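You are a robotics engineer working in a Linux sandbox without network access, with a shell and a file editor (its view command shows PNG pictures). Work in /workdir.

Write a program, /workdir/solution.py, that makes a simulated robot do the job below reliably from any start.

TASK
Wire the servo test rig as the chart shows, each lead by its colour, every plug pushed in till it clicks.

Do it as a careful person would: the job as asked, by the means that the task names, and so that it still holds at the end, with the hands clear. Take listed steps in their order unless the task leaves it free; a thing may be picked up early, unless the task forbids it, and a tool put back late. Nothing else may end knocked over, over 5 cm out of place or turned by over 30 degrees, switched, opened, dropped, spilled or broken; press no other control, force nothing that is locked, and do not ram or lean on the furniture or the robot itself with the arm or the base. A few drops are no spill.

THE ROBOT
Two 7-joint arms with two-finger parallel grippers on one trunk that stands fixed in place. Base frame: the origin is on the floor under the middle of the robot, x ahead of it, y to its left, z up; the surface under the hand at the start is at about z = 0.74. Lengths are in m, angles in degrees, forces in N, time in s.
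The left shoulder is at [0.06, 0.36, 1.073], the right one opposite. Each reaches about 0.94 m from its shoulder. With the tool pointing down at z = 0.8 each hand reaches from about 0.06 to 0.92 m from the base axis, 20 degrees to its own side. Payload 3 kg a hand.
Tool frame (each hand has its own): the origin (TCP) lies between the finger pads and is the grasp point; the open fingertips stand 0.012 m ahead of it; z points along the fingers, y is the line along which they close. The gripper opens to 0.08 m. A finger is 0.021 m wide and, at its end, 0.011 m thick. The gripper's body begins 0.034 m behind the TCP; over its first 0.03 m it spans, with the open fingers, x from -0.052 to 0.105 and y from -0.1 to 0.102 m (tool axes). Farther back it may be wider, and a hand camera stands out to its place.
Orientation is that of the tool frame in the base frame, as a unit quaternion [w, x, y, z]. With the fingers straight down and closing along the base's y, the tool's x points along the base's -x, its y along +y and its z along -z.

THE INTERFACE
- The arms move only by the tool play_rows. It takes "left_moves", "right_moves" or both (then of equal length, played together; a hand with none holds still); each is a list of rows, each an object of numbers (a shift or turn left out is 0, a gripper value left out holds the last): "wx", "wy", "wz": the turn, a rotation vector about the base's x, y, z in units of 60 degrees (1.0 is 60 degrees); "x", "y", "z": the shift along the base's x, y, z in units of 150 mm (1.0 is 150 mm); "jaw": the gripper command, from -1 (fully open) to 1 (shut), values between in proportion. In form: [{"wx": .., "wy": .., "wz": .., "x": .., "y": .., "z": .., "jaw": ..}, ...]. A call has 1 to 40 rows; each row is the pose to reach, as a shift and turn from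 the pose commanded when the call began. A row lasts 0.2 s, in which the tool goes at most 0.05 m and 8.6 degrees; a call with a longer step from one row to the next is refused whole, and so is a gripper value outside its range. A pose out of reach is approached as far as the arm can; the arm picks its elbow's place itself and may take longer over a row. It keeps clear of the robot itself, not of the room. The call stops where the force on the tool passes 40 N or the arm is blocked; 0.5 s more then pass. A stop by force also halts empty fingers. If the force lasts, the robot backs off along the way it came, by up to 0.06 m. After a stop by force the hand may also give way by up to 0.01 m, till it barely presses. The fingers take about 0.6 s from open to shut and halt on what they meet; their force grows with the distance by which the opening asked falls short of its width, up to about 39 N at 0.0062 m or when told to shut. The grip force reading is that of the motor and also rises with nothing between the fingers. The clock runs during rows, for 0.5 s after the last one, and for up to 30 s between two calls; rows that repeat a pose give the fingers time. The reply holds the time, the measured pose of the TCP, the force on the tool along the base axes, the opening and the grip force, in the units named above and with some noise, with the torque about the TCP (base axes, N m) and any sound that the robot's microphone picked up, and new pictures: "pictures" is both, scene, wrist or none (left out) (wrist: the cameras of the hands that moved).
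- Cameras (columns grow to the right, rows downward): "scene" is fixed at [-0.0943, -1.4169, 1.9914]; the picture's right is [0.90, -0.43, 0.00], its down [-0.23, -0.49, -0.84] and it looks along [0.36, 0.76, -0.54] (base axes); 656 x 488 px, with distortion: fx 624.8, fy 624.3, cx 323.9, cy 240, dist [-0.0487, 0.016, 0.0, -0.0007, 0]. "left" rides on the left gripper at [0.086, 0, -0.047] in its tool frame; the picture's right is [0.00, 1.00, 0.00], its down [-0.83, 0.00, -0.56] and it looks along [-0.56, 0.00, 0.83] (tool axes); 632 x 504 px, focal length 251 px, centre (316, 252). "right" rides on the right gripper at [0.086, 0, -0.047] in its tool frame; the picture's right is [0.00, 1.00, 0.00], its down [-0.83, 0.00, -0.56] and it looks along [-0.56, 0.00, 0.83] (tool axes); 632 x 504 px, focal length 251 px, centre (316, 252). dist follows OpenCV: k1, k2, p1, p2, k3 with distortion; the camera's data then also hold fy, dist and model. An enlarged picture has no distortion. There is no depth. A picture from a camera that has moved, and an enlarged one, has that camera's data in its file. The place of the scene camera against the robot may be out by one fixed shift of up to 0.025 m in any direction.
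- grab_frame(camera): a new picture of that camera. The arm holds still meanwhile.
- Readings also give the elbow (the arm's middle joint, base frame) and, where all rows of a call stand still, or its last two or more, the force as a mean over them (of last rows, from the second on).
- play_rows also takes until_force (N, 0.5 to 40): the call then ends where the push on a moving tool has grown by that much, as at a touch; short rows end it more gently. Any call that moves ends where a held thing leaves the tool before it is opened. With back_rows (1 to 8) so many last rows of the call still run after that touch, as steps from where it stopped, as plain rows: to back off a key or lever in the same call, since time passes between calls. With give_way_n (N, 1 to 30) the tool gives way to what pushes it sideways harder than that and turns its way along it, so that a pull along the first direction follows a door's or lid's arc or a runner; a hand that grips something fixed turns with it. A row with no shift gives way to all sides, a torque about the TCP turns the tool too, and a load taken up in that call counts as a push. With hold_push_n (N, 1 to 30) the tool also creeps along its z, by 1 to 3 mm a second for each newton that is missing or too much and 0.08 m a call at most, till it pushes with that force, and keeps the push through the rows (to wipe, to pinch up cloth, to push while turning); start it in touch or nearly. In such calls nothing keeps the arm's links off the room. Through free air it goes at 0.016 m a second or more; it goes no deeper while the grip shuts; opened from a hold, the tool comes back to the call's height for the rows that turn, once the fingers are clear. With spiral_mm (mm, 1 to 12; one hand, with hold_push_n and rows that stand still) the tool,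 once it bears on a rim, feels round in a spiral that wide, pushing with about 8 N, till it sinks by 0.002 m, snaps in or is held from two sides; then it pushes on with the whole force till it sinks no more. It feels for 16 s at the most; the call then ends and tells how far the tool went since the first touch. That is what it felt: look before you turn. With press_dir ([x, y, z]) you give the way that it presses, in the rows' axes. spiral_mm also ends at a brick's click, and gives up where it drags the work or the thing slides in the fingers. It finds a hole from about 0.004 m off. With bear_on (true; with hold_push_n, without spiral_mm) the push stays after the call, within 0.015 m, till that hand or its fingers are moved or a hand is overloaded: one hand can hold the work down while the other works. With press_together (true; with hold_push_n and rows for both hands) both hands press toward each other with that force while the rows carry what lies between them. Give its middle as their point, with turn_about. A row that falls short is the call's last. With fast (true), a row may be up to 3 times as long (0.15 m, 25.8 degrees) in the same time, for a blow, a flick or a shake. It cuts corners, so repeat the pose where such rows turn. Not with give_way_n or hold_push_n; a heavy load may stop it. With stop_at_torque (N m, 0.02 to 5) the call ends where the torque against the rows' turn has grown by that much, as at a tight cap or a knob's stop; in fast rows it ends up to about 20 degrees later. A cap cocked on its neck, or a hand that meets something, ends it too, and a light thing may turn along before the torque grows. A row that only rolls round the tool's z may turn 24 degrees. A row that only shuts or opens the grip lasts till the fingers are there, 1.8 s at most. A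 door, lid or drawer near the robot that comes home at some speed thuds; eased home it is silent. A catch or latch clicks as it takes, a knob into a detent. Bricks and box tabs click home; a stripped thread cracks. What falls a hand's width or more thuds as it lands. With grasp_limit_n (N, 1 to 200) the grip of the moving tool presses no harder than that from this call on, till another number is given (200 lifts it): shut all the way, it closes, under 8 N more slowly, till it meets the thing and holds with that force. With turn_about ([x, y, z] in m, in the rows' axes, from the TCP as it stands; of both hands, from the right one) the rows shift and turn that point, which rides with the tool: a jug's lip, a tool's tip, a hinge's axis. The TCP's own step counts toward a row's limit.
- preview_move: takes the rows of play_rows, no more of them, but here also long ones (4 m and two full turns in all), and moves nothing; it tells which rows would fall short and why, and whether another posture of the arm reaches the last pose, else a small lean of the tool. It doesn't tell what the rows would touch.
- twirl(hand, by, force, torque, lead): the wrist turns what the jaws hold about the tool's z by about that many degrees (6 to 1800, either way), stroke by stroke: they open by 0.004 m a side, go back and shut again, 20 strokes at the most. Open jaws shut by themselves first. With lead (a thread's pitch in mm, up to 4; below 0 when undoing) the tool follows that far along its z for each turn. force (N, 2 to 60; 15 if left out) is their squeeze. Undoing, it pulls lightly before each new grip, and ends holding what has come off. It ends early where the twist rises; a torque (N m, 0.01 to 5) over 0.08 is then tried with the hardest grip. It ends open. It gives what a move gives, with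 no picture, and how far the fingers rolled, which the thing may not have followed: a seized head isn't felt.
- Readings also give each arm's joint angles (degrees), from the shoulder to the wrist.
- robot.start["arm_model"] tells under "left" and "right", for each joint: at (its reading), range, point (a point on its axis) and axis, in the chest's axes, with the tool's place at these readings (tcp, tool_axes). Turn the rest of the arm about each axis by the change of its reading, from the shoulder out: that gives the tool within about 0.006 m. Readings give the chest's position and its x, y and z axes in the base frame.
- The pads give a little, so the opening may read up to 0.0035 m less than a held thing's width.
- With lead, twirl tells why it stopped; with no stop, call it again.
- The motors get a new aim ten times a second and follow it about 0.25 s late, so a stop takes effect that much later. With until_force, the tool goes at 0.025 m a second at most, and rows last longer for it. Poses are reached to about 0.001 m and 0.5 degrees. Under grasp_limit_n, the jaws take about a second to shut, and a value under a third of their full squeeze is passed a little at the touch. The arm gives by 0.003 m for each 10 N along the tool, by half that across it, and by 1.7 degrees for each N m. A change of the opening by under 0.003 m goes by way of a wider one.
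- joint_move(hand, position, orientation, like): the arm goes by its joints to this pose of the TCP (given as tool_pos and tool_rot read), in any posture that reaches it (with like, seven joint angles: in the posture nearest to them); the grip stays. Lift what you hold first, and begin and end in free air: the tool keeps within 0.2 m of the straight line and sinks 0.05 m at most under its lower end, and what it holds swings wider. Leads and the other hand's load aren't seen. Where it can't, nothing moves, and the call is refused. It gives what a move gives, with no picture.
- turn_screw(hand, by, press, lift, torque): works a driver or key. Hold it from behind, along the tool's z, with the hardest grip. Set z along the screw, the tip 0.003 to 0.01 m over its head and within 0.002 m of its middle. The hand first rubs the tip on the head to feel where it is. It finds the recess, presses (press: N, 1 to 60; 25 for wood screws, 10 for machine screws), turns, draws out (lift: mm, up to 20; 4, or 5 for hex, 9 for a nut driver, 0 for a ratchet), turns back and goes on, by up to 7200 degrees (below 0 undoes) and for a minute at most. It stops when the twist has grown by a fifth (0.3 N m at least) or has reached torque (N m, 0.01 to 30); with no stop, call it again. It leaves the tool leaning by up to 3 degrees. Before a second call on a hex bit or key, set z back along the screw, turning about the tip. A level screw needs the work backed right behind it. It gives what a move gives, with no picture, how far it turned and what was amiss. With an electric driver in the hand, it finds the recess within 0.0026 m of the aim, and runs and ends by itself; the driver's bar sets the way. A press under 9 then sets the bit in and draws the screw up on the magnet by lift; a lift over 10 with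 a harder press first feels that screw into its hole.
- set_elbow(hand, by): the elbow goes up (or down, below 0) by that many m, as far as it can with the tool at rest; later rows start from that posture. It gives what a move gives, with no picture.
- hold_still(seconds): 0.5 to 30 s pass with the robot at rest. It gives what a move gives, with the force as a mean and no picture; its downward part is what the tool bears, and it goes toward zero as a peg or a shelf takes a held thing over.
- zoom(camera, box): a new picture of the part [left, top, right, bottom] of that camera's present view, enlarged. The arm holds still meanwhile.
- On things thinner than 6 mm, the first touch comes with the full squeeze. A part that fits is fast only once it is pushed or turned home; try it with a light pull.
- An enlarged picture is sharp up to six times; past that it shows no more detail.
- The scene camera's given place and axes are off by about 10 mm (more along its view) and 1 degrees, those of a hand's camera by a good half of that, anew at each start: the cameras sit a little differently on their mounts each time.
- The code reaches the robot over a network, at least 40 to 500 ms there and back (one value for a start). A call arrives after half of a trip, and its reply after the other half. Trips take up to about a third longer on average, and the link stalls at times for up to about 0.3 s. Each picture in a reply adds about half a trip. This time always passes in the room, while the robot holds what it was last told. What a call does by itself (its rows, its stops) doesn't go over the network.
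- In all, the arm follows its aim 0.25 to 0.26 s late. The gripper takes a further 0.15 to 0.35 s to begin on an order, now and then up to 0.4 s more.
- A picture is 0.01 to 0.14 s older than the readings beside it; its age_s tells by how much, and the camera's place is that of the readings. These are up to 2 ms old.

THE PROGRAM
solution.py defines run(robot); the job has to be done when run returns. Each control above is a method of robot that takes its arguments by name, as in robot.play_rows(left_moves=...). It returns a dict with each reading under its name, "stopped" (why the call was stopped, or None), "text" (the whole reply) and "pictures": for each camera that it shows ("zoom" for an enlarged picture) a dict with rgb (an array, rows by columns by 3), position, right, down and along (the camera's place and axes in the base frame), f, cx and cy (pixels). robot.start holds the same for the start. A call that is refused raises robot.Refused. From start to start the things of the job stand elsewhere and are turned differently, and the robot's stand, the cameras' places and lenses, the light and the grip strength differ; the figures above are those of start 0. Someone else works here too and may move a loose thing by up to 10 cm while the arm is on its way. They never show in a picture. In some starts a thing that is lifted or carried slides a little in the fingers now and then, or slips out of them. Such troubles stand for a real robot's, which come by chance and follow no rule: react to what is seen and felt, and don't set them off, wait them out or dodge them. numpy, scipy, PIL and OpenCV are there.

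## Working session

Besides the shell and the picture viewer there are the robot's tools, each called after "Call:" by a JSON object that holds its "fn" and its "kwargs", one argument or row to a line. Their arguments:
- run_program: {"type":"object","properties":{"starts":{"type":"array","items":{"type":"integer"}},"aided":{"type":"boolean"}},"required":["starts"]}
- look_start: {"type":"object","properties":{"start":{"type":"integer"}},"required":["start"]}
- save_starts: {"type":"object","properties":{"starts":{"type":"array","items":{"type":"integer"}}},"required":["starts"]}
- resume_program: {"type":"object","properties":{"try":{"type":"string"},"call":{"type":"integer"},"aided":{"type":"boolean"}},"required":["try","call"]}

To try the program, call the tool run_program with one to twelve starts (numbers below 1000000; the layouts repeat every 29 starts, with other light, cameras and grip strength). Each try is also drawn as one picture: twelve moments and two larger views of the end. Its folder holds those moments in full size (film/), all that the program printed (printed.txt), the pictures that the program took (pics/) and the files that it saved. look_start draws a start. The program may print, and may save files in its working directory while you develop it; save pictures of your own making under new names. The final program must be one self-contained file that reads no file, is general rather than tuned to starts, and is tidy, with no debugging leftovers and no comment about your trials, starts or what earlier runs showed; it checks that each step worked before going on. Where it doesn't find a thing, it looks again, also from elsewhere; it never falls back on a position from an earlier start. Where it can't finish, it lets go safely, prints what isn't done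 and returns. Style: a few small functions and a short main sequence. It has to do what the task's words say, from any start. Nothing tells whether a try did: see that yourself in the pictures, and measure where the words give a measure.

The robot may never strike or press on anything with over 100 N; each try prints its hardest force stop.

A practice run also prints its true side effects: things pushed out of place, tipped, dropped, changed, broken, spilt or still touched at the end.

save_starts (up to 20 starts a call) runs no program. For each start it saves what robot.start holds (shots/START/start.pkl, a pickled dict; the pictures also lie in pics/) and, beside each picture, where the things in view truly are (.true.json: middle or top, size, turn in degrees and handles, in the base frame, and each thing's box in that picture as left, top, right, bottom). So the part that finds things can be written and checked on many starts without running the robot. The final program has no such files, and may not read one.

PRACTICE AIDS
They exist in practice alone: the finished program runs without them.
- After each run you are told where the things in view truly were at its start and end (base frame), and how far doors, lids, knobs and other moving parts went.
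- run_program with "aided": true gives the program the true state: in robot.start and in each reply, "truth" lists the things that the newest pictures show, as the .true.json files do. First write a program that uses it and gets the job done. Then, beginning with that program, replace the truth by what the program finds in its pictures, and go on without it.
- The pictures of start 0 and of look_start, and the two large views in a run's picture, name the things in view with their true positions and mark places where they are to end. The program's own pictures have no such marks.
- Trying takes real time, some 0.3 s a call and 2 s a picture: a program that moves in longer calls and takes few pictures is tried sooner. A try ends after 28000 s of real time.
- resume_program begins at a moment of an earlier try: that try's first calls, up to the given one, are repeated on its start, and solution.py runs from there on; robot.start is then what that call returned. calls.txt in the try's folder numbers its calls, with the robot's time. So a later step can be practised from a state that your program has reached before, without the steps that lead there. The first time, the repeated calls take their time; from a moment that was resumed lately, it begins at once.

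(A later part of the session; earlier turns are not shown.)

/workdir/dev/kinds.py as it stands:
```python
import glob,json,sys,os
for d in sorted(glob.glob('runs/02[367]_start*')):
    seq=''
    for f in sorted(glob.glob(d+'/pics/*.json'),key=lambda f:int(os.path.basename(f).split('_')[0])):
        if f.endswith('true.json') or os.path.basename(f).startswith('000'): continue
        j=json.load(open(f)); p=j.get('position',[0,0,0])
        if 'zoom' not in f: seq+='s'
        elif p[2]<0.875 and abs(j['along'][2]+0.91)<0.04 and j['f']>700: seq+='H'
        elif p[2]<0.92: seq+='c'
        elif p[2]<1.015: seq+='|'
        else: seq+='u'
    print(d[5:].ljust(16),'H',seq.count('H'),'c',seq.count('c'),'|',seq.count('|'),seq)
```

```bash
cd /workdir && wc -l solution.py && cat solution.py | head -420
```

```text
784 solution.py
"""Wire the servo test rig as its chart shows, each plug pushed in till it clicks.

The leads are first laid out clear of the rig, since a springy lead shoves its loose plug against the
modules when the other plug is carried to its socket. Lengths are in m, angles in degrees, forces in N.
"""
from collections import namedtuple
from contextlib import suppress

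import cv2
import numpy as np
from scipy.optimize import least_squares
from scipy.spatial.transform import Rotation

UP = np.array([0.0, 0.0, 1.0])
CAMERA_AT = np.array([0.086, 0.0, -0.047])
CAMERA_AXES = np.array([[0, 1, 0], [-0.8268, 0, -0.5625], [-0.5625, 0, 0.8268]]).T
TILT = 15.0

# A socket: its place to the left of POWER, half width and half height, corner radius, its panel's brightness.
Socket = namedtuple("Socket", "left half corner panel")
SOCKETS = {
    "emergency stop OUT": Socket(0.220, (0.0023, 0.0023), 0.0023, 0.9),
    "power unit OUT": Socket(0.130, (0.0033, 0.0033), 0.0033, 1.0),
    "controller STOP": Socket(0.048, (0.0023, 0.0023), 0.0023, 0.35),
    "controller POWER": Socket(0.0, (0.0033, 0.0033), 0.0033, 0.35),
    "controller BUS": Socket(-0.048, (0.0065, 0.0045), 0.0, 0.35),
    "wrist servo IN": Socket(-0.118, (0.0065, 0.0045), 0.0, 0.05),
    "wrist servo OUT": Socket(-0.162, (0.0065, 0.0045), 0.0, 0.05),
    "base servo IN": Socket(-0.228, (0.0065, 0.0045), 0.0, 0.05),
    "base servo OUT": Socket(-0.272, (0.0065, 0.0045), 0.0, 0.05),
}
SOCKET_HEIGHT = 0.042

# The chart: a lead's sockets, the length of its plugs' tips, its side of the rig and its tone against the bench.
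Lead = namedtuple("Lead", "colour first second tip side hue darkest")
YELLOW = Lead("yellow", "controller STOP", "emergency stop OUT", 0.015, 1, (1.5, 0.48), -2.5)
WHITE = Lead("white", "wrist servo IN", "base servo OUT", 0.014, -1, (0.3, 0.03), -0.6)
GREEN = Lead("green", "controller BUS", "base servo IN", 0.014, -1, (-0.07, 0.6), -2.0)
RED = Lead("red", "controller POWER", "power unit OUT", 0.011, 1, (1.2, -0.45), -2.5)
LEADS = (YELLOW, WHITE, GREEN, RED)

# A plug: the middle of its body, where it points and how far its nose is raised.
Plug = namedtuple("Plug", "middle yaw pitch")
BODY = np.array([0.0135, 0.008, 0.0075])


def between_sockets(lead):
    return (SOCKETS[lead.first].left + SOCKETS[lead.second].left) / 2


def wrap(angle):
    return (angle + 180) % 360 - 180


def turn(yaw, tilt=0.0, roll=0.0):
    """Axes (forward, left, up) after a turn to the left, a lift of the nose and a roll."""
    return Rotation.from_euler("ZYX", [yaw, -tilt, roll], degrees=True).as_matrix()


def tool_axes(yaw, tilt=TILT, roll=0.0):
    """The tool's axes with the fingers down and leaning forward by tilt, the camera behind them."""
    return turn(yaw, 0.0, roll) @ turn(0.0, tilt) @ np.diag([-1.0, 1.0, -1.0])


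def grid(origin, rows, columns, size, step):
    """Points on a plane round origin, as a picture of half sizes `size` whose axes are rows and columns."""
    a, b = (np.arange(-round(s / step), round(s / step) + 1) * step for s in size)
    return origin + a[:, None, None] * rows + b[None, :, None] * columns


class View:
    """A hand camera's picture, with the pose of the tool it was taken at and the error of the mount."""

    def __init__(self, picture, tcp, mount, bench_tone=None):
        axes = np.stack([picture[k] for k in ("right", "down", "along")], 1)
        self.tool = Rotation.from_matrix(axes @ CAMERA_AXES.T).as_matrix()
        self.tcp, self.rgb, self.f = np.array(tcp), picture["rgb"].astype(np.float32), picture["f"]
        self.centre, self.bench_tone = np.array([picture["cx"], picture["cy"]]) - 0.5, bench_tone
        self.set_mount(mount)

    def set_mount(self, mount):
        self.eye = self.tcp + self.tool @ (CAMERA_AT + mount[:3])
        self.axes = self.tool @ Rotation.from_rotvec(mount[3:]).as_matrix() @ CAMERA_AXES

    def project(self, points):
        local = (points - self.eye) @ self.axes
        return self.f * local[..., :2] / np.maximum(local[..., 2:], 1e-3) + self.centre

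    def on_plane(self, pixels, point, normal):
        rays = np.c_[(pixels - self.centre) / self.f, np.ones(len(pixels))] @ self.axes.T
        return self.eye + rays * ((point - self.eye) @ normal / (rays @ normal))[:, None]

    def sample(self, points, image=None):
        """The picture's colours at these points, NaN outside it."""
        return cv2.remap(self.rgb if image is None else image, self.project(points).astype(np.float32), None,
                         cv2.INTER_LINEAR, borderMode=cv2.BORDER_CONSTANT, borderValue=(np.nan,) * 3)


class Rig:
    """Where the rig stands: the POWER socket and the turn of the front panels."""

    def __init__(self, pose):
        self.pose, self.origin, self.yaw = np.array(pose), np.array(pose[:3]), pose[3]
        self.axes, self.bench = turn(pose[3]), pose[2] - SOCKET_HEIGHT
        self.ahead = self.axes[:, 0]

    def point(self, ahead, left, up=0.0):
        return self.origin + self.axes @ [ahead, left, up]

    def local(self, points):
        return (points - self.origin) @ self.axes

    def socket(self, name):
        return self.point(0.0, SOCKETS[name].left)


def spot_rig(view, bench=0.74):
    """A rough place of the rig from the foot of the blue controller, or None."""
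    points = grid(np.array([0.72, 0.05, bench + 0.004]), np.eye(3)[0], np.eye(3)[1], (0.22, 0.45), 0.001)
    top = view.sample(points)
    red, green, blue = np.moveaxis(np.nan_to_num(top / np.nanmedian(top[:200], (0, 1))), 2, 0)
    mask = ((red < 0.6 * blue) & (green < 0.8 * blue) & (blue > 0.25)).astype(np.uint8)
    _, labels, stats, _ = cv2.connectedComponentsWithStats(cv2.morphologyEx(mask, cv2.MORPH_CLOSE, np.ones((5, 5))))
    for label in 1 + np.argsort(-stats[1:, cv2.CC_STAT_AREA])[:3]:
        blob = points[labels == label]
        front = np.percentile(blob[:, 0], 1)
        foot = blob[blob[:, 0] < front + 0.01, 1]
        if len(blob) > 3000 and 0.13 < np.ptp(foot) < 0.175:
            return Rig([front, (foot.min() + foot.max()) / 2, bench + SOCKET_HEIGHT, 0.0])
    return None


def match_socket(view, rig, name, reach, step=0.00025):
    """The pixel where the socket shows within reach of its expected place, or None."""
    socket, middle = SOCKETS[name], rig.socket(name)
    size = np.array(socket.half[::-1]) + 0.0035
    off = np.abs(grid(np.zeros(2), np.eye(2)[1], np.eye(2)[0], size, step)) - socket.half + socket.corner
    outside = np.linalg.norm(np.maximum(off, 0), axis=2) + np.minimum(off.max(2), 0) - socket.corner
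    drawn = np.interp(outside, np.array([-0.5, 0.5, 2.3, 3.3]) * step, [0, 1, 1, socket.panel]).astype(np.float32)
    pixel = np.linalg.norm(middle - view.eye) / view.f / step
    slant = max((middle - view.eye) @ rig.axes[:, 0] / np.linalg.norm(middle - view.eye), 0.3)
    drawn = cv2.GaussianBlur(drawn, (0, 0), 0.7 * pixel, sigmaY=0.7 * pixel / slant)
    seen = view.sample(grid(middle, UP, rig.axes[:, 1], size + reach, step)).mean(2)
    if np.isnan(seen).any():
        return None
    score = cv2.matchTemplate(seen, drawn, cv2.TM_CCOEFF_NORMED)
    i, j = np.unravel_index(score[1:-1, 1:-1].argmax(), np.subtract(score.shape, 2))
    peak = score[i:i + 3, j:j + 3]
    if peak[1, 1] < max(0.6, peak.max()):
        return None
    fine = [(a - c) / (2 * (a - 2 * b + c)) for a, b, c in (peak[:, 1], peak[1])]
    up, left = (np.array([i, j]) + 1 + fine - np.subtract(score.shape, 1) / 2) * step
    return view.project(rig.point(0.0, socket.left + left, up))


def fit_rig(views, rig):
    """The rig's pose and the camera's mount error that best explain the sockets in all views, or None."""
    fit, unit = np.r_[rig.pose, np.zeros(6)], np.array([0.01, 0.01, 0.01, 1.0] + [0.005] * 3 + [0.01] * 3)
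    start = fit.copy()

    def misses(guess, found, noise):
        for view in views:
            view.set_mount(guess[4:])
        rig = Rig(guess[:4])
        off = [(v.project(rig.socket(name)) - pixel) * np.linalg.norm(rig.socket(name) - v.eye) / v.f
               for v, name, pixel in found]
        return np.r_[np.ravel(off) / noise, 0.3 * (guess - start) / unit]

    for reach, noise in ((0.03, 0.0045), (0.018, 0.00225), (0.006, 0.00045), (0.002, 0.00015)):
        misses(fit, [], noise)
        found = [(v, name, match_socket(v, Rig(fit[:4]), name, reach)) for v in views for name in SOCKETS]
        found = [item for item in found if item[2] is not None]
        fit = least_squares(misses, fit, args=(found, noise), x_scale=unit, loss="cauchy").x
    good = np.linalg.norm(misses(fit, found, noise)[:-10].reshape(-1, 2), axis=1) < 4
    return (Rig(fit[:4]), fit[4:]) if good.sum() >= 3.5 * len(views) else None


def tones(rgb):
    """Warmth, greenness and brightness; shading leaves the first two alone, and blown-out white counts as warm."""
    red, green, blue = np.moveaxis(np.log(rgb + 8), -1, 0)
    glare = np.clip((rgb.min(-1) - 205) / 40, 0, 1)
    return np.stack([red - blue + 0.13 * glare, green - (red + blue) / 2, (red + green + blue) / 3], -1)


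def bench_tone(view, rig):
    middle = rig.point(-0.15, rig.local(view.eye)[1], -SOCKET_HEIGHT)
    return np.nanmedian(tones(view.sample(grid(middle, *rig.axes.T[:2], (0.1, 0.25), 0.004))), (0, 1))


def colour_map(view, lead, slack=0.07):
    """For each pixel, from 0 to 1, how surely it has the lead's colour. More slack lets a sheen on it pass."""
    tone, size = tones(cv2.GaussianBlur(view.rgb, (0, 0), 0.7)) - view.bench_tone, np.linalg.norm(lead.hue)
    along, across = tone[..., :2] @ lead.hue / size, tone[..., :2] @ [-lead.hue[1], lead.hue[0]] / size
    fits = (np.abs(across) < slack + 0.3 * along) & (along < 1.6 * size) & (tone[..., 2] > lead.darkest)
    return (np.clip((along / size - 0.2) / 0.3, 0, 1) * fits).astype(np.float32)


def plug_parts(lead):
    """Corner points of a plug's body, boot, first bit of cable and tip, in its own axes."""
    signs = np.array([[x, y, z] for x in (-1, 1) for y in (-1, 1) for z in (-1, 1)])
    ring = np.array([[0, np.cos(a), np.sin(a)] for a in np.arange(8) * np.pi / 4])
    body = np.vstack([signs * (BODY - 0.002 + bulge) for bulge in np.r_[0.002 * np.eye(3), 0.0014 * (1 - np.eye(3))]])
    boot, cable = (np.vstack([ring * r - [BODY[0] + x, 0, 0] for x, r in ends])
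                   for ends in (((0, 0.0044), (0.01, 0.0029)), ((0.01, 0.002), (0.02, 0.002))))
    return body, boot, cable, signs * [lead.tip / 2, 0.0065, 0.0045] + [BODY[0] + lead.tip / 2, 0, 0]


class Outline:
    """Compares a plug's silhouette with a colour map round a point. The last of the parts may show any colour."""

    def __init__(self, view, colours, parts, point, radius):
        points = grid(point, *view.axes.T[:2], (radius, radius), radius / 32)
        seen = view.sample(points, colours)
        self.pixels, self.seen = view.project(points)[np.isfinite(seen)], seen[np.isfinite(seen)]
        self.view, self.parts, self.soft = view, parts, radius / 20
        self.scale = view.f / ((point - view.eye) @ view.axes[:, 2])

    def outside(self, plug):
        """For each part, how far every sample lies outside its silhouette, in m."""
        distances = []
        for part in self.parts:
            corners = self.view.project(plug.middle + part @ turn(plug.yaw, plug.pitch).T)
            hull = corners[cv2.convexHull(corners.astype(np.float32), returnPoints=False).ravel()]
            normals = (np.roll(hull, -1, 0) - hull)[:, ::-1] * [1, -1]
            normals /= np.linalg.norm(normals, axis=1, keepdims=True) + 1e-9
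            distances.append((normals @ self.pixels.T - np.sum(hull * normals, 1)[:, None]).max(0) / self.scale)
        return np.array(distances)

    def misses(self, plug):
        cover = np.clip(0.5 - self.outside(plug) / self.soft, 0, 1)
        drawn = cover[:-1].max(0)
        return drawn - self.seen * (1 - cover[-1] * (1 - drawn))

    def cost(self, plug):
        return np.sum(self.misses(plug) ** 2)

    def fit(self, pose, start, spread):
        """The best plug among all pose(values), the values being held loosely to their start."""
        best = least_squares(lambda steps: np.r_[self.misses(pose(start + steps * spread)), steps],
                             np.zeros(len(start)), method="lm", xtol=1e-3, ftol=1e-4, max_nfev=120)
        return pose(start + best.x * spread)

    def score(self, plug):
        """Near 1 where the body and the boot have the colour and what lies round the body has not."""
        away = self.outside(plug)
        around = (away.min(0) > 0.0015) & (away[0] < 0.005)
        *filled, spill = (self.seen[part].sum() / max(part.sum(), 3) for part in (*(away[:-1][:2] < -0.0008), around))
        return min(filled) - spill


def fit_lying(outline, rig, middle, yaw):
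    return outline.fit(lambda v: Plug(np.r_[v[:2], rig.bench + BODY[2]], wrap(v[2]), 0.0),
                       np.r_[middle[:2], yaw], [0.01, 0.01, 30])


def loose_plugs(view, rig, lead):
    """The lead's plugs that lie on the bench in a picture from above, the surest first."""
    middle = rig.point(-0.25, rig.local(view.eye)[1], BODY[2] - SOCKET_HEIGHT)
    points, colours, found = grid(middle, *rig.axes.T[:2], (0.24, 0.4), 0.001), colour_map(view, lead), []
    top = np.nan_to_num(view.sample(points, colours))
    blobs = cv2.GaussianBlur(top, (0, 0), 5) - cv2.GaussianBlur(top, (0, 0), 20)
    for _ in range(8):
        i, j = np.unravel_index(blobs.argmax(), blobs.shape)
        if blobs[i, j] < 0.4:
            break
        cv2.circle(blobs, (int(j), int(i)), 15, 0, -1)
        outline = Outline(view, colours, plug_parts(lead), points[i, j], 0.045)
        yaw = min(range(0, 360, 20), key=lambda yaw: outline.cost(Plug(points[i, j], yaw, 0.0)))
        plug = min((fit_lying(outline, rig, points[i, j], yaw + flip) for flip in (0, 180)), key=outline.cost)
        ends = rig.local(plug.middle + np.outer([BODY[0] + lead.tip, -BODY[0] - 0.01], turn(plug.yaw)[:, 0]))
        new = all(np.linalg.norm(plug.middle - old.middle) > 0.012 for _, old in found)
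        if new and ends[:, 0].max() < 0.006 and abs(ends[0, 1]) < 0.52:
            found.append((outline.score(plug), plug))
    return [plug for score, plug in sorted(found, key=lambda item: -item[0]) if score > 0.74]


def lying_plug(view, rig, lead, plug):
    """The plug's pose from a close picture, or None if it is no longer there. A blown-out one changes nothing."""
    colours, fit = colour_map(view, lead), plug
    for radius in (0.05, 0.034):
        outline = Outline(view, colours, plug_parts(lead), fit.middle, radius)
        fit = fit_lying(outline, rig, fit.middle, fit.yaw)
    if outline.score(fit) > 0.72:
        return fit
    return plug if np.median(view.rgb) > 240 else None


def held_plug(view, rig, lead, pitch):
    """The plug between the fingers, whose pads hide a little of its sides, or None. Expected at this pitch."""
    def pose(values):
        return Plug(view.tcp + turn(rig.yaw, pitch) @ values[:3], rig.yaw, values[3])

    start, (body, _, _, tip) = np.array([0.0045, 0.0, -0.008, pitch]), plug_parts(lead)
    colours = colour_map(view, lead, slack=0.25)
    for kind, size in ((cv2.MORPH_CLOSE, 0.002), (cv2.MORPH_OPEN, 0.0065)):
        colours = cv2.morphologyEx(colours, kind, np.ones((3, round(size * view.f / 0.08) | 1)))
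    outline = Outline(view, colours, (body * [1, 0.97, 1], tip), pose(start).middle, 0.022)
    plug = outline.fit(pose, start, [0.002, 0.002, 0.003, 5])
    return plug if outline.score(plug) > 0.6 else None


def socket_gap(view, rig, lead, name):
    """How far the lead's plug stands out of a socket, or None. Only what shows against the bench is used."""
    def pose(values):
        return Plug(rig.point(-BODY[0] - values[0], SOCKETS[name].left + values[1]), rig.yaw, 0.0)

    body, boot, _, tip = plug_parts(lead)
    outline = Outline(view, colour_map(view, lead), (body, boot, tip), pose([0.014, 0.0]).middle, 0.03)
    clear = rig.local(view.on_plane(outline.pixels, rig.bench * UP, UP))[:, 0] < -0.008
    outline.pixels, outline.seen = outline.pixels[clear], outline.seen[clear]
    gap = min(np.arange(0, lead.tip, 0.002), key=lambda gap: outline.cost(pose([gap, 0.0])))
    plug = outline.fit(pose, np.array([gap, 0.0]), [0.01, 0.001])
    gap = -rig.local(plug.middle)[0] - BODY[0]
    return gap if outline.score(plug) > 0.6 and gap < lead.tip else None


def cable_points(view, rig, lead, plug):
    """Points and headings along the cable on the bench, from the plug's boot on as far as it can be followed."""
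    colours, yaw = cv2.GaussianBlur(colour_map(view, lead), (0, 0), 1), plug.yaw
    point = plug.middle - 0.024 * turn(yaw)[:, 0] - 0.004 * UP
    for _ in range(28):
        yaws = yaw + np.arange(-40, 41, 4)
        ways = np.array([-turn(yaw)[:, 0] for yaw in yaws])
        rays = point + ways[:, None] * np.linspace(0.003, 0.012, 7)[:, None]
        seen = np.nan_to_num(view.sample(rays, colours)).mean(1)
        if seen.max() < 0.4:
            return
        yaw = np.average(yaws, weights=seen > 0.9 * seen.max())
        point = point - 0.008 * turn(yaw)[:, 0]
        yield point, wrap(yaw)


def stretches(view, lead, pixel):
    """The unbroken stretches of a lead in a picture with pixels of this size, each as a widened mask."""
    def disc(size):
        return cv2.getStructuringElement(cv2.MORPH_ELLIPSE, (round(size / pixel) | 1,) * 2)

    mask = cv2.morphologyEx((colour_map(view, lead) > 0.5).astype(np.uint8), cv2.MORPH_OPEN, disc(0.002))
    _, labels, stats, _ = cv2.connectedComponentsWithStats(mask)
    large = 1 + np.flatnonzero(stats[1:, cv2.CC_STAT_AREA] * pixel ** 2 > 0.0002)
    return [cv2.dilate((labels == label).astype(np.uint8), disc(0.004)) > 0 for label in large]


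def linked_end(view, lead, plugs):
    """If the lead runs both over and under another one, its plug on the side that lies on top; else None."""
    pixel = (view.eye - plugs[0].middle)[2] / view.f
    own = stretches(view, lead, pixel)
    for other in set(LEADS) - {lead}:
        others = stretches(view, other, pixel)
        touch = np.array([[np.any(a & b) for b in others] for a in own])
        if touch.size and touch.sum(0).max() > 1 and touch.sum(1).max() > 1:
            top = np.argwhere(own[touch.sum(1).argmax()])[:, ::-1]
            return min(plugs, key=lambda plug: np.linalg.norm(top - view.project(plug.middle), axis=1).min())
    return None


class Hand:
    """One arm with its camera. Poses are the TCP's place and the yaw, tilt and roll of tool_axes."""

    def __init__(self, robot, side):
        self.robot, self.side, self.sign = robot, side, 1 if side == "left" else -1
        self.mount, self.rig, self.bench_tone = np.zeros(6), None, None
        self.read(robot.start)

    def read(self, reply):
        w, x, y, z = reply[self.side + "_tool_rot"]
        self.tcp, self.axes = np.array(reply[self.side + "_tool_pos"]), Rotation.from_quat([x, y, z, w]).as_matrix()
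        yaw, roll, pitch = Rotation.from_matrix(self.axes * [-1, 1, -1]).as_euler("ZXY", degrees=True)
        self.angles, self.joints = np.array([yaw, -pitch, roll]), reply[self.side + "_joint angles"]
        self.force, self.width = np.array(reply[self.side + "_force"]), reply[self.side + "_grip_width"]
        self.clicked = any(line.startswith("heard") and ("snap" in line or "click" in line)
                           for line in reply["text"].splitlines())
        return not reply["stopped"] and "out of reach" not in reply["text"]

    def play(self, shifts, spins=None, opening=None, **options):
        """Play rows given in m and degrees; False if they were cut short."""
        spins = np.zeros_like(shifts) if spins is None else spins
        jaw = {} if opening is None else {"jaw": float(1 - opening / 0.04)}
        rows = [dict(zip(("x", "y", "z", "wx", "wy", "wz"), row.tolist()), **jaw)
                for row in np.c_[np.divide(shifts, 0.15), np.divide(spins, 60)]]
        return self.read(self.robot.play_rows(**{self.side + "_moves": rows}, **options))

    def shift(self, by, step=0.02, **options):
        count = int(np.clip(np.ceil(np.linalg.norm(by) / step), 1, 40))
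        return self.play(np.linspace(0, 1, count + 1)[1:, None] * by, **options)

    def holds_plug(self):
        return 0.013 < self.width < 0.0165

    def grip(self, opening):
        self.play(np.zeros((1, 3)), opening=opening)

    def move(self, to, yaw=None, tilt=None, roll=0.0, step=0.04, **options):
        """Go straight to a pose; a yaw or tilt left out stays."""
        way = np.array(to) - self.tcp
        change = np.array([0.0 if new is None else new - old for old, new in zip(self.angles, (yaw, tilt, roll))])
        count = np.clip(np.ceil(max(np.linalg.norm(way) / step, np.linalg.norm(change) / 7)), 1, 39)
        parts = np.r_[np.linspace(0, 1, int(count) + 1)[1:], 1]
        spins = [Rotation.from_matrix(tool_axes(*self.angles + part * change) @ self.axes.T).as_rotvec(degrees=True)
                 for part in parts]
        return self.play(parts[:, None] * way, spins, **options)

    def settle(self, to, yaw, tilt):
        """Move, then work off what the arm falls short by."""
        for _ in range(4):
            if not self.move(to, yaw, tilt, step=0.01):
                return False
            if np.linalg.norm(to - self.tcp) < 0.0006:
                break
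        return True

    def look(self, at=None, radius=None):
        """A picture; with `at`, an enlarged one of what lies within radius of that point."""
        if at is None:
            picture = self.robot.grab_frame(camera=self.side)["pictures"][self.side]
        else:
            lens = self.robot.start["pictures"][self.side]
            whole = View(lens, self.tcp, self.mount)
            whole.tool = self.axes
            whole.set_mount(self.mount)
```

```bash
cd /workdir && sed -n 420,790p solution.py
```

```text
            whole.set_mount(self.mount)
            size = np.array(lens["rgb"].shape[1::-1])
            depth = (at - whole.eye) @ whole.axes[:, 2]
            half = size / 2 * np.clip(2 * whole.f * radius / depth / size[1], 1 / 6, 0.95)
            middle = np.clip(whole.project(at), half, size - half)
            box = np.r_[middle - half, middle + half].round().astype(int).tolist()
            picture = self.robot.zoom(camera=self.side, box=box)["pictures"]["zoom"]
        return View(picture, self.tcp, self.mount, self.bench_tone)

    def face(self, point, distance, yaw, tilt, roll=0.0, **options):
        """Put the camera at this distance from a point, looking at it."""
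        axes = tool_axes(yaw, tilt, roll)
        return self.move(point - axes @ (distance * CAMERA_AXES[:, 2] + CAMERA_AT), yaw, tilt, roll, **options)

    def rise(self, height):
        if self.tcp[2] < height:
            self.shift((height - self.tcp[2]) * UP)

    def raise_elbow(self):
        """Undo the sideways drift of the elbow, which would run the joints into their ends. Only in free air."""
        if abs(self.joints[2]) > 20:
            x, y, z, w = Rotation.from_matrix(self.axes).as_quat().tolist()
            with suppress(self.robot.Refused):
                self.read(self.robot.joint_move(hand=self.side, position=self.tcp.tolist(), orientation=[w, x, y, z],
                                                like=[15, 28, 0, 90, 0, 86, 15]))

    def go_home(self):
        self.rise(0.9)
        self.move([0.52, 0.36 * self.sign, 1.05], 0.0, 0.0)
        self.raise_elbow()


class Arms:
    """Both hands: one works while the other waits at home."""

    def __init__(self, robot):
        self.busy, self.idle = Hand(robot, "left"), Hand(robot, "right")

    def nearest(self, *points):
        """The hand that reaches all these points best."""
        busy, idle = (max(np.hypot(x - 0.06, y - 0.36 * hand.sign) for x, y, _ in points)
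                      for hand in (self.busy, self.idle))
        if idle < busy - 0.04:
            self.busy.go_home()
            self.busy, self.idle = self.idle, self.busy
        return self.busy


def calibrate(hand, known):
    """Find the rig, the camera's mount error and the bench's tone; True if the views agree."""
    for across in (0.1, 0.0, 0.2):
        hand.face(np.array([0.74, across * hand.sign, 0.76]), 0.32, 0.0, 0.0, opening=0.08)
        overview = hand.look()
        rig = spot_rig(overview) or known
        if rig is None:
            continue
        middle, views = rig.point(0.0, 0.05 if hand.sign > 0 else -0.12), []
        for pose in ((0.22, 0, 0, 0), (0.19, -30, 15, 0), (0.17, -10, 22, 20), (0.15, 0, 32, 0),
                     (0.17, 10, 22, -20), (0.19, 30, 15, 0)):
            hand.face(middle, *pose)
            views.append(hand.look())
        fit = fit_rig(views, rig)
        if fit is not None:
            hand.rig, hand.mount = fit
            hand.bench_tone = bench_tone(overview, hand.rig)
            return True
    return False


def survey(arms, ahead, left):
    """A picture of the bench round a place before the rig, from above."""
    point = arms.busy.rig.point(ahead, left, -SOCKET_HEIGHT)
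    hand = arms.nearest(point)
    hand.rise(0.87)
    hand.face(point, 0.33, hand.rig.yaw, -25.0, opening=0.08)
    hand.raise_elbow()
    return hand.look()


def find_plugs(arms, lead, count):
    """The lead's plugs that lie on the bench, looked for from further places while some are missing."""
    found = []
    for ahead, outward in ((-0.12, 0.17), (-0.12, 0.02), (-0.22, 0.25), (-0.27, 0.1)):
        seen = loose_plugs(survey(arms, ahead, outward * lead.side), arms.busy.rig, lead)
        found += [new for new in seen if all(np.linalg.norm(new.middle - old.middle) > 0.015 for old in found)]
        if len(found) >= count:
            break
    return found[:count]


def unseated(arms, lead):
    """The lead's sockets without a plug fully in, each with how far one stands out or None if it is empty."""
    names, left = (lead.first, lead.second), between_sockets(lead)
    hand = arms.nearest(arms.busy.rig.point(0.0, left))
    hand.rise(0.87)
    hand.move(hand.rig.point(-0.025, left, 0.17), hand.rig.yaw, -3.0)
    view = hand.look(hand.rig.point(-0.03, left), 0.105)
    gaps = {name: socket_gap(view, hand.rig, lead, name) for name in names}
    return {name: gap for name, gap in gaps.items() if gap is None or gap > 0.003}


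def has_room(hand, tcp, yaw):
    """Whether the wrist can turn that far and the hand, down on the bench, stays clear of the rig."""
    outline = np.array([[0.039, 0.045, 0], [0.039, -0.045, 0], [0.02, 0.102, 0], [0.02, -0.102, 0], [-0.11, 0, 0]])
    return -120 < yaw * hand.sign < 100 and hand.rig.local(tcp + outline @ turn(yaw).T)[:, 0].max() < -0.003


def plan_grip(hand, plug, flip=0):
    """The TCP's place and yaw for a grip on the plug from behind (with flip 180, from in front), or None."""
    facing = wrap(plug.yaw - flip)
    for back, skew in ((0.0035, 0), (0.0035, 7), (0.0035, 14), (0.007, 7), (0.007, 17)):
        tcp = plug.middle - back * turn(facing)[:, 0] + 0.0093 * UP
        yaw = facing - np.clip(facing - hand.rig.yaw, -skew, skew)
        if has_room(hand, tcp, yaw):
            return tcp, yaw
    return None


def grasp(hand, tcp, yaw):
    """Come down on a plug and close; a cable caught with it is left by gripping a little higher."""
    if not hand.move(tcp + 0.025 * UP, yaw, TILT):
        return False
    hand.move(tcp, yaw, TILT, until_force=6)
    hand.grip(0.0)
    if hand.width > 0.0165:
        hand.grip(0.03)
        hand.shift(0.004 * UP)
        hand.grip(0.0)
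    return hand.holds_plug()


def look_closely(hand, lead, plug, flip=0):
    """Where there is room, hover over the plug and look again: its pose, or None if it has gone."""
    for _ in range(3):
        grip = plan_grip(hand, plug, flip)
        if grip is None:
            break
        if not hand.move(grip[0] + turn(grip[1]) @ [-0.02, 0, 0.07], grip[1], TILT, opening=0.034):
            return None
        before, plug = plug, lying_plug(hand.look(plug.middle, 0.05), hand.rig, lead, plug)
        if plug is None or np.linalg.norm(plug.middle - before.middle) < 0.01 and abs(wrap(plug.yaw - before.yaw)) < 20:
            break
    return plug


def pick(hand, tcp, yaw):
    return grasp(hand, tcp, yaw) and hand.shift(0.028 * UP, step=0.01) and hand.holds_plug()


def let_go(hand):
    hand.grip(0.03)
    hand.shift(0.05 * UP - 0.008 * hand.rig.ahead, step=0.012)


def lower(hand):
    if hand.holds_plug():
        hand.shift((hand.rig.bench + 0.018 - hand.tcp[2]) * UP, until_force=5)


def put_down(hand, spot, yaw):
    """Carry the held plug to a spot, first away from the rig, and lower it onto the bench."""
    start, height = hand.tcp, hand.rig.bench + 0.045
    aside = [min(spot[0], start[0]), start[1] + (spot[1] - start[1]) / 4, max(start[2], height)]
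    carried = (hand.move(aside, hand.angles[0] + (yaw - hand.angles[0]) / 3, TILT, until_force=6)
               and hand.move([*spot[:2], height], yaw, TILT, step=0.02))
    lower(hand)
    return carried and hand.holds_plug()


def drag_by_cable(arms, lead, plug, spot):
    """Draw a plug from where the hand has no room for it to a spot, by its cable."""
    view = survey(arms, -0.12, arms.busy.rig.local(plug.middle)[1])
    hand = arms.busy
    for point, heading in list(cable_points(view, hand.rig, lead, plug))[1:]:
        yaw = wrap(2 * heading) / 2
        tcp, yaw = np.r_[point[:2], hand.rig.bench + 0.019], yaw - np.clip(yaw, -30, 30)
        if has_room(hand, tcp, yaw) and hand.move(tcp + 0.07 * UP, yaw, TILT, opening=0.028):
            hand.move(tcp, yaw, TILT, until_force=4)
            hand.shift(-0.0045 * UP, step=0.0007, until_force=3)
            hand.grip(0.0)
            if hand.width > 0.0005 and hand.shift(0.02 * UP - 0.02 * hand.rig.ahead):
                way = (spot - plug.middle) * [1, 1, 0] + 0.02 * hand.rig.ahead
                hand.shift(way * min(1, 0.15 / np.linalg.norm(way)), until_force=5)
                hand.shift(-0.016 * UP, until_force=5)
            let_go(hand)
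            return


def move_plug(arms, lead, plug, spot, yaw):
    """Lay a plug at a spot, pointing this way; False if it only got part of the way."""
    hand = arms.nearest(plug.middle, spot)
    for flip in (0, 180):
        plug = look_closely(hand, lead, plug, flip)
        if plug is None:
            return False
        if grip := plan_grip(hand, plug, flip):
            laid = (pick(hand, grip[0] + 0.0022 * UP, grip[1])
                    and put_down(hand, spot, np.clip(wrap(yaw - flip), -95, 95)))
            let_go(hand)
            return laid
    drag_by_cable(arms, lead, plug, spot)
    return False


def move_farthest(arms, lead, point, spot, yaw):
    """Lay the plug that is farthest from a point at a spot, pointing outward by yaw."""
    for _ in range(3):
        plugs = sorted(find_plugs(arms, lead, 2), key=lambda plug: np.linalg.norm(plug.middle - point))
        if not plugs or move_plug(arms, lead, plugs[-1], spot, arms.busy.rig.yaw + lead.side * yaw):
            return


def draw_free(hand, plug, start, end):
    """Lift the held plug till its lead hangs free, then lay the lead down stretched from start to end."""
    behind, across = plug.middle - 0.11 * turn(plug.yaw)[:, 0], hand.rig.yaw + 80 * np.sign(end[1] - start[1])
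    for place, height, yaw in ((behind, 0.2, None), (behind, 0.4, None), (start, 0.4, across), (start, 0.29, across),
                               (0.45 * start + 0.55 * end, 0.21, across), (end, 0.045, across)):
        if not (hand.holds_plug() and hand.move([*place[:2], hand.rig.bench + height], yaw, TILT, step=0.015)):
            break
    lower(hand)


def unlink(arms, lead, spot):
    """If a bus lead is hooked round another, whose pull would roll its flat plugs over, lay it free across a spot."""
    for _ in range(2):
        plugs = find_plugs(arms, lead, 2)
        if len(plugs) < 2:
            return
        view = arms.busy.look(np.mean([plug.middle - 0.09 * turn(plug.yaw)[:, 0] for plug in plugs], 0), 0.13)
        plug = linked_end(view, lead, plugs)
        if plug is None:
            return
        half = 0.135 * np.sign(plug.middle[1] - np.mean([end.middle[1] for end in plugs])) * arms.busy.rig.axes[:, 1]
        hand = arms.nearest(plug.middle, spot + half)
        plug = look_closely(hand, lead, plug)
        if grip := plug and plan_grip(hand, plug):
            if pick(hand, *grip):
                draw_free(hand, plug, spot - half, spot + half)
            let_go(hand)


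def lay_out(arms, outer, inner):
    """Spread the two leads of one side of the rig: the outer one well back, the inner one before it."""
    def place(lead, ahead, outward):
        return arms.busy.rig.point(ahead, SOCKETS[lead.first].left + lead.side * outward)

    move_farthest(arms, outer, place(outer, 0.0, 10.0), place(outer, -0.29, 0.10), -60)
    move_farthest(arms, outer, place(outer, -0.29, 0.10), place(outer, -0.27, 0.36), 70)
    move_farthest(arms, inner, place(inner, 0.0, -10.0), place(inner, -0.18, 0.22), 70)


def push_home(hand):
    """Feel for the hole and push the held plug in; True if it clicked."""
    hand.play(np.zeros((10, 3)), hold_push_n=18, spiral_mm=5, press_dir=hand.rig.ahead.tolist())
    return hand.clicked


def measure_hold(hand, lead, name):
    """The tilt that levels the held plug and the way from the TCP to its nose, or None if it sits badly."""
    if not hand.move(hand.rig.point(-0.115, SOCKETS[name].left, 0.025), hand.rig.yaw, -10.0, step=0.025):
        return None
    view = hand.look(hand.tcp + 0.008 * hand.axes[:, 2], 0.024)
    plug = held_plug(view, hand.rig, lead, hand.angles[1] - TILT)
    if plug is None:
        return None
    level = hand.angles[1] - plug.pitch
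    tilt = np.clip(level, TILT - 1, TILT + 9)
    nose = plug.middle + (BODY[0] + lead.tip) * turn(plug.yaw, plug.pitch)[:, 0]
    nose = tool_axes(0.0, tilt) @ (hand.axes.T @ (nose - hand.tcp) * [1, 0, 1])
    fine = abs(tilt - level) < 4.5 and -0.001 < nose[0] - BODY[0] - lead.tip < 0.014 and -0.016 < nose[2] < -0.005
    return (tilt, hand.rig.axes @ nose) if fine else None


def plug_in(hand, lead, name):
    """Carry the held plug to its socket and push it in; True if it clicked."""
    rig = hand.rig
    hand.rise(rig.origin[2] + 0.025)
    for _ in range(3):
        hold = hand.holds_plug() and measure_hold(hand, lead, name)
        if not hold:
            return False
        tilt, touching = hold[0], rig.socket(name) - hold[1]
        if not (hand.move(touching - 0.015 * rig.ahead, rig.yaw, tilt, step=0.015)
                and hand.settle(touching - 0.005 * rig.ahead, rig.yaw, tilt) and hand.holds_plug()):
            return False
        if push_home(hand):
            return True
        hand.shift(-0.03 * rig.ahead, step=0.005)
    return False


def push_again(arms, name, gap):
    """Take hold of a plug that stands out of its socket and push it home."""
    hand = arms.nearest(arms.busy.rig.socket(name))
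    tcp = hand.rig.point(-BODY[0] - gap - 0.005, SOCKETS[name].left, 0.009)
    if hand.move(tcp + 0.07 * UP, hand.rig.yaw, TILT, opening=0.03) and grasp(hand, tcp, hand.rig.yaw):
        push_home(hand)
    let_go(hand)


def connect(arms, lead, name, plug):
    """Put a loose plug into its socket, or else lay it where the next try can take it well."""
    rig, outward = arms.busy.rig, lead.side if name == lead.second else -lead.side
    hand = arms.nearest(plug.middle, rig.socket(name))
    spot, yaw = rig.point(-0.19, between_sockets(lead)), rig.yaw + 60 * outward
    plug = look_closely(hand, lead, plug)
    if grip := plug and plan_grip(hand, plug):
        if pick(hand, *grip) and not plug_in(hand, lead, name) and hand.holds_plug():
            put_down(hand, spot, yaw)
        let_go(hand)
    elif plug:
        move_plug(arms, lead, plug, spot, yaw)


def wire(arms, lead, undone):
    """Work on a lead till both its plugs are seen to be home, or no more can be done."""
    for _ in range(7):
        name, gap = next(iter(undone.items()))
        if gap is not None:
            push_again(arms, name, gap)
        else:
            plugs, socket = find_plugs(arms, lead, list(undone.values()).count(None)), arms.busy.rig.socket(name)
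            if not plugs:
                return
            connect(arms, lead, name, min(plugs, key=lambda plug: np.linalg.norm(plug.middle - socket)))
        undone = unseated(arms, lead)
        if not undone:
            return


def wire_all(arms):
    """Wire every lead and look them all over, with one round of repairs; the result is what is still undone."""
    todo = {lead: dict.fromkeys((lead.first, lead.second)) for lead in LEADS}
    for _ in range(2):
        for lead, undone in todo.items():
            wire(arms, lead, undone)
        todo = {lead: undone for lead in LEADS[::-1] if (undone := unseated(arms, lead))}
        if not todo:
            break
    return [f"the {lead.colour} lead is not home in {' and '.join(undone)}" for lead, undone in todo.items()]


def do_job(arms):
    arms.idle.go_home()
    for y in (0.4, -0.4):
        hand = arms.nearest([0.7, y, 0.8])
        if not calibrate(hand, arms.idle.rig):
            return ["the rig's sockets were not found, so no lead is plugged in"]
    unlink(arms, GREEN, arms.busy.rig.point(-0.28, -0.268))
    lay_out(arms, GREEN, WHITE)
    lay_out(arms, RED, YELLOW)
    return wire_all(arms)


def run(robot):
    arms = Arms(robot)
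    try:
        faults = do_job(arms)
    except robot.Refused as refusal:
        faults = [f"the wiring was broken off, as the robot refused a call ({refusal})"]
        lower(arms.busy)
        arms.busy.grip(0.03)
    arms.busy.go_home()
    for fault in faults:
        print(f"Not done: {fault}.")
```

```bash
cd /workdir && sed -i "s#runs/02\[367\]_start\*#runs/036_start*#" dev/kinds.py && python3 dev/kinds.py; ls runs/036_start1081; wc -l runs/036*/calls.txt
```

```text
036_start1011    H 8 c 14 | 12 sssssssssssssssuscscscscscscscH|scH|scH|scH|scH|scH|scH|scH|||||
036_start1054    H 8 c 14 | 12 sssssssssssssssuscscscscscscscH|scH|scH|scH|scH|scH|scH|scH|||||
036_start1081    H 9 c 15 | 13 sssssssssssssssuscscscscscscscH|scH|scH|scH|scH|scH|scH|scH|scH|||||
036_start1087    H 8 c 14 | 12 sssssssssssssssuscscscscscscscH|scH|scH|scH|scH|scH|scH|scH|||||
036_start1096    H 8 c 14 | 12 sssssssssssssssuscscscscscscscH|scH|scH|scH|scH|scH|scH|scH|||||
036_start1102    H 8 c 14 | 12 sssssssssssssssuscscscscscscscH|scH|scH|scH|scH|scH|scH|scH|||||
036_start1103    H 8 c 14 | 12 sssssssssssssssuscscscscscscscH|scH|scH|scH|scH|scH|scH|scH|||||
036_start1109    H 8 c 14 | 12 sssssssssssssssuscscscscscscscH|scH|scH|scH|scH|scH|scH|scH|||||
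036_start1111    H 8 c 14 | 12 sssssssssssssssuscscscscscscscH|scH|scH|scH|scH|scH|scH|scH|||||
036_start1117    H 8 c 14 | 12 sssssssssssssssuscscscscscscscH|scH|scH|scH|scH|scH|scH|scH|||||
036_start1131    H 8 c 14 | 12 sssssssssssssssuscscscscscscscH|scH|scH|scH|scH|scH|scH|scH|||||
036_start582     H 8 c 14 | 12 sssssssssssssssuscscscscscscscH|scH|scH|scH|scH|scH|scH|scH|||||
calls.txt
film
film.png
pics
printed.txt
solution.py
  307 runs/036_start1011/calls.txt
  306 runs/036_start1054/calls.txt
  329 runs/036_start1081/calls.txt
  309 runs/036_start1087/calls.txt
  301 runs/036_start1096/calls.txt
  305 runs/036_start1102/calls.txt
  308 runs/036_start1103/calls.txt
  308 runs/036_start1109/calls.txt
  308 runs/036_start1111/calls.txt
  302 runs/036_start1117/calls.txt
  301 runs/036_start1131/calls.txt
  304 runs/036_start582/calls.txt
 3688 total
```

```bash
cd /workdir && ls runs/036_start1081/pics | grep -v json | sort -n | tr '\n' ' '; echo; sed -n 135,329p runs/036_start1081/calls.txt | cut -c1-150
```

```text
000_left.png 000_right.png 000_scene.png 003_left.png 006_left.png 008_left.png 010_left.png 013_left.png 015_left.png 017_left.png 023_right.png 025_right.png 027_right.png 030_right.png 032_right.png 034_right.png 037_right.png 040_right.png 041_zoom.png 043_right.png 046_zoom.png 063_right.png 066_zoom.png 083_right.png 086_zoom.png 103_left.png 105_zoom.png 121_left.png 123_zoom.png 138_left.png 141_zoom.png 155_left.png 158_zoom.png 165_zoom.png 177_zoom.png 179_left.png 182_zoom.png 189_zoom.png 199_zoom.png 203_right.png 205_zoom.png 213_zoom.png 225_zoom.png 227_right.png 229_zoom.png 237_zoom.png 245_zoom.png 247_right.png 250_zoom.png 257_zoom.png 269_zoom.png 271_right.png 273_zoom.png 281_zoom.png 292_zoom.png 294_right.png 297_zoom.png 304_zoom.png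 316_zoom.png 320_left.png 322_zoom.png 330_zoom.png 341_zoom.png 343_left.png 345_zoom.png 353_zoom.png 361_zoom.png 363_zoom.png 367_zoom.png 369_zoom.png 372_zoom.png 
135 249.2 s play_rows
136 249.3 s zoom
137 251.3 s play_rows
138 252.6 s play_rows
139 253.6 s play_rows
140 254.6 s play_rows
141 255.7 s play_rows
142 259.3 s play_rows
143 260.6 s play_rows
144 262.2 s play_rows
145 263.2 s play_rows
146 264.7 s play_rows
147 264.8 s zoom
148 266.7 s play_rows
149 266.9 s grab_frame
150 271.6 s play_rows
151 271.8 s zoom
152 273.2 s play_rows
153 275.1 s play_rows
154 276.3 s play_rows
155 277.6 s play_rows
156 278.6 s play_rows
157 282.0 s play_rows
158 282.1 s zoom
159 284.2 s play_rows
160 285.4 s play_rows
161 286.6 s play_rows
162 291.7 s play_rows
163 293.0 s play_rows
164 294.6 s play_rows
165 295.6 s play_rows
166 297.1 s play_rows
167 297.2 s zoom
168 299.9 s play_rows
169 302.4 s play_rows
170 302.5 s grab_frame
171 308.7 s play_rows
172 308.9 s zoom
173 310.3 s play_rows
174 312.1 s play_rows
175 313.3 s play_rows
176 314.5 s play_rows
177 315.5 s play_rows
178 318.4 s play_rows
179 318.5 s zoom
180 320.5 s play_rows
181 321.5 s play_rows
182 322.6 s play_rows
183 323.6 s play_rows
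184 324.7 s play_rows
185 329.9 s play_rows
186 331.5 s play_rows
187 333.2 s play_rows
188 334.2 s play_rows
189 335.6 s play_rows
190 335.8 s zoom
191 337.7 s play_rows
192 337.8 s grab_frame
193 344.3 s play_rows
194 344.4 s zoom
195 345.9 s play_rows
196 347.7 s play_rows
197 348.9 s play_rows
198 350.1 s play_rows
199 351.2 s play_rows
200 354.8 s play_rows
201 354.9 s zoom
202 359.1 s play_rows
203 361.1 s play_rows
204 363.1 s play_rows
205 364.1 s play_rows
206 365.7 s play_rows
207 367.1 s play_rows
208 369.8 s play_rows
209 369.9 s zoom
210 371.8 s play_rows
211 372.0 s grab_frame
212 378.8 s play_rows
213 378.9 s zoom
214 380.3 s play_rows
215 382.2 s play_rows
216 383.4 s play_rows
217 384.7 s play_rows
218 385.7 s play_rows
219 388.8 s play_rows
220 388.9 s zoom
221 390.9 s play_rows
222 392.1 s play_rows
223 393.2 s play_rows
224 394.2 s play_rows
225 395.3 s play_rows
226 400.4 s play_rows
227 401.6 s play_rows
228 403.2 s play_rows
229 404.3 s play_rows
230 405.7 s play_rows
231 405.9 s zoom
232 407.7 s play_rows
233 407.9 s grab_frame
234 413.8 s play_rows
235 414.0 s zoom
236 415.4 s play_rows
237 417.2 s play_rows
238 418.5 s play_rows
239 419.7 s play_rows
240 420.5 s play_rows
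241 423.1 s play_rows
242 423.2 s zoom
243 425.2 s play_rows
244 426.5 s play_rows
245 427.5 s play_rows
246 428.5 s play_rows
247 429.6 s play_rows
248 434.5 s play_rows
249 435.6 s play_rows
250 437.2 s play_rows
251 438.2 s play_rows
252 440.0 s play_rows
253 440.1 s zoom
254 442.0 s play_rows
255 442.1 s grab_frame
256 447.7 s play_rows
257 447.8 s zoom
258 449.2 s play_rows
259 451.1 s play_rows
260 452.3 s play_rows
261 453.5 s play_rows
262 454.6 s play_rows
263 458.2 s play_rows
264 458.3 s zoom
265 460.3 s play_rows
266 461.5 s play_rows
267 462.6 s play_rows
268 463.6 s play_rows
269 464.6 s play_rows
270 473.5 s play_rows
271 474.7 s play_rows
272 476.4 s play_rows
273 477.4 s play_rows
274 479.0 s play_rows
275 479.1 s zoom
276 482.3 s play_rows
277 484.2 s joint_move
278 486.2 s play_rows
279 486.4 s grab_frame
280 490.9 s play_rows
281 491.0 s zoom
282 492.4 s play_rows
283 494.4 s play_rows
284 495.8 s play_rows
285 497.0 s play_rows
286 498.1 s play_rows
287 500.7 s play_rows
288 500.8 s zoom
289 503.0 s play_rows
290 504.1 s play_rows
291 505.1 s play_rows
292 506.1 s play_rows
293 507.1 s play_rows
294 510.7 s play_rows
295 512.0 s play_rows
296 513.6 s play_rows
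297 514.6 s play_rows
298 516.1 s play_rows
299 516.2 s zoom
300 518.1 s play_rows
301 518.3 s grab_frame
302 523.9 s play_rows
303 524.0 s zoom
304 525.4 s play_rows
305 527.2 s play_rows
306 528.5 s play_rows
307 529.7 s play_rows
308 530.7 s play_rows
309 534.3 s play_rows
310 534.5 s zoom
311 536.6 s play_rows
312 537.9 s play_rows
313 541.7 s play_rows
314 542.9 s play_rows
315 544.6 s play_rows
316 545.6 s play_rows
317 547.0 s play_rows
318 547.2 s zoom
319 548.5 s play_rows
320 548.6 s zoom
321 552.3 s play_rows
322 555.1 s play_rows
323 555.2 s zoom
324 556.9 s play_rows
325 557.0 s zoom
326 559.8 s play_rows
327 563.0 s play_rows
328 563.1 s zoom
329 565.8 s play_rows
```

View /workdir/runs/036_start1081/film.png

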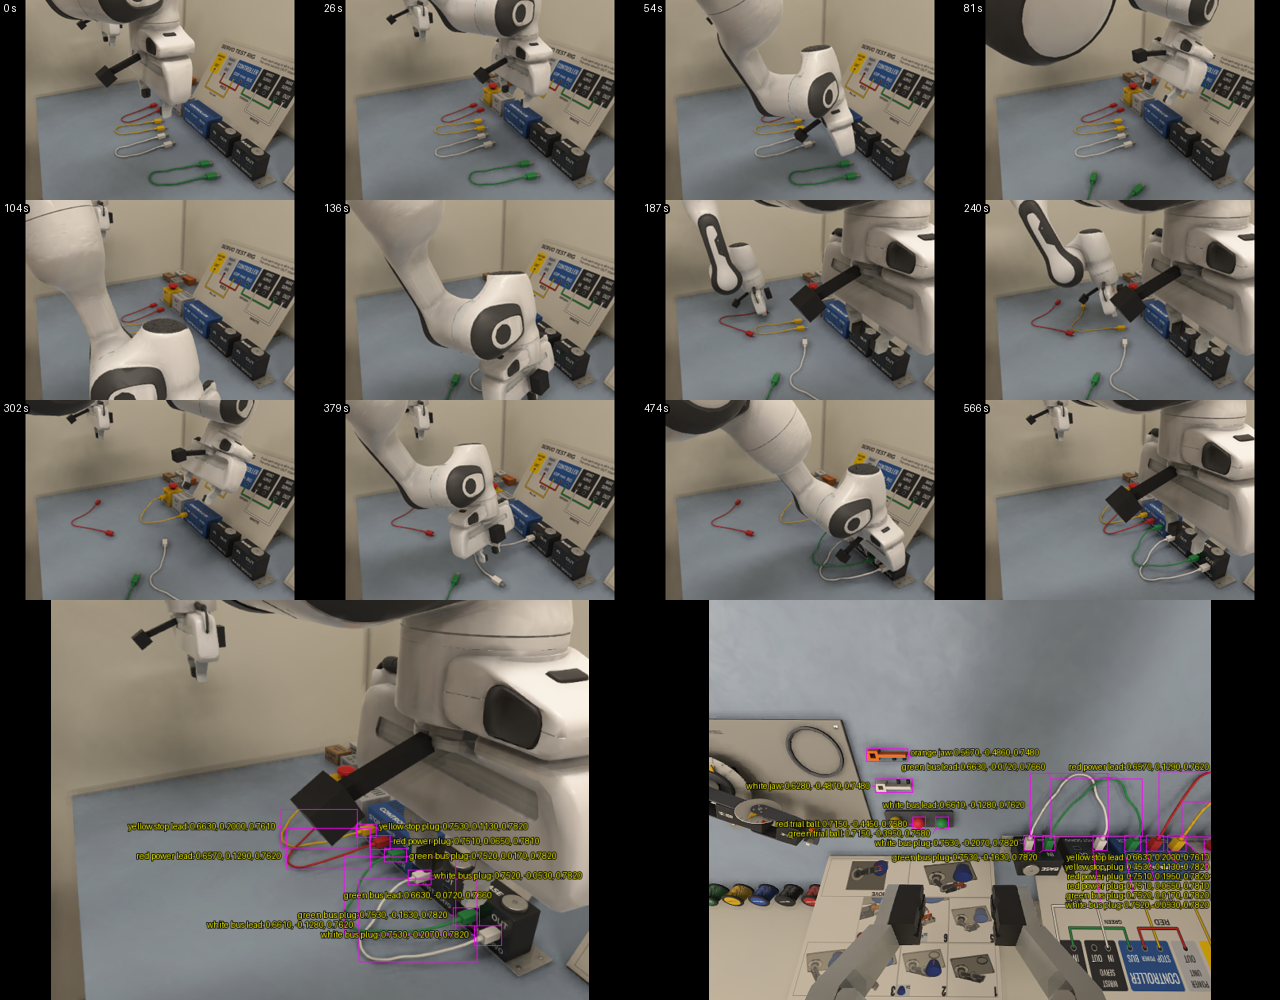

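```bash
cd /workdir && cat > dev/odd2.py <<'E'
import cv2,numpy as np,sys
d=sys.argv[1]; ims=[]
for n in sys.argv[2:]:
    import glob
    f=glob.glob(f'runs/{d}/pics/{n}_*.png')[0]
    im=cv2.resize(cv2.imread(f),(506,403)); cv2.putText(im,n,(4,22),0,0.8,(0,255,255),2); ims.append(im)
while len(ims)%3: ims.append(np.zeros_like(ims[0]))
cv2.imwrite('pics/m3.png',np.vstack([np.hstack(ims[i:i+3]) for i in range(0,len(ims),3)]))
E
python3 dev/odd2.py 036_start1081 213 227 229 237 245 247 250 257 269; ls dev
```

```text
aided1.py
an.py
ba.pkl
ba.py
build.sh
c_hand_old.py
cal41.py
calq.py
calq2.py
calq3.py
calx.py
cand.py
cand_0.0016.py
cand_0.0025.py
data.py
e1.py
e2.py
e3.py
e4.py
e5.py
e6.py
elb.py
end.py
expo.py
faults.py
faults2.py
final_v1.py
final_v2.py
fk.py
held.py
held2.pkl
held2.py
held3.py
held4.py
kinds.py
lib0.py
mont.py
mounts.pkl
moved.py
odd.py
odd2.py
proxy.py
q.py
q2.py
q3.py
q4.py
skew.py
spotx.py
src_018
stub_see.py
sv.py
t1.py
t2.py
t3.py
t4.py
t5.py
t6.py
tops.py
truth.py
x1.py
x2.py
x3.py
x4.py
```

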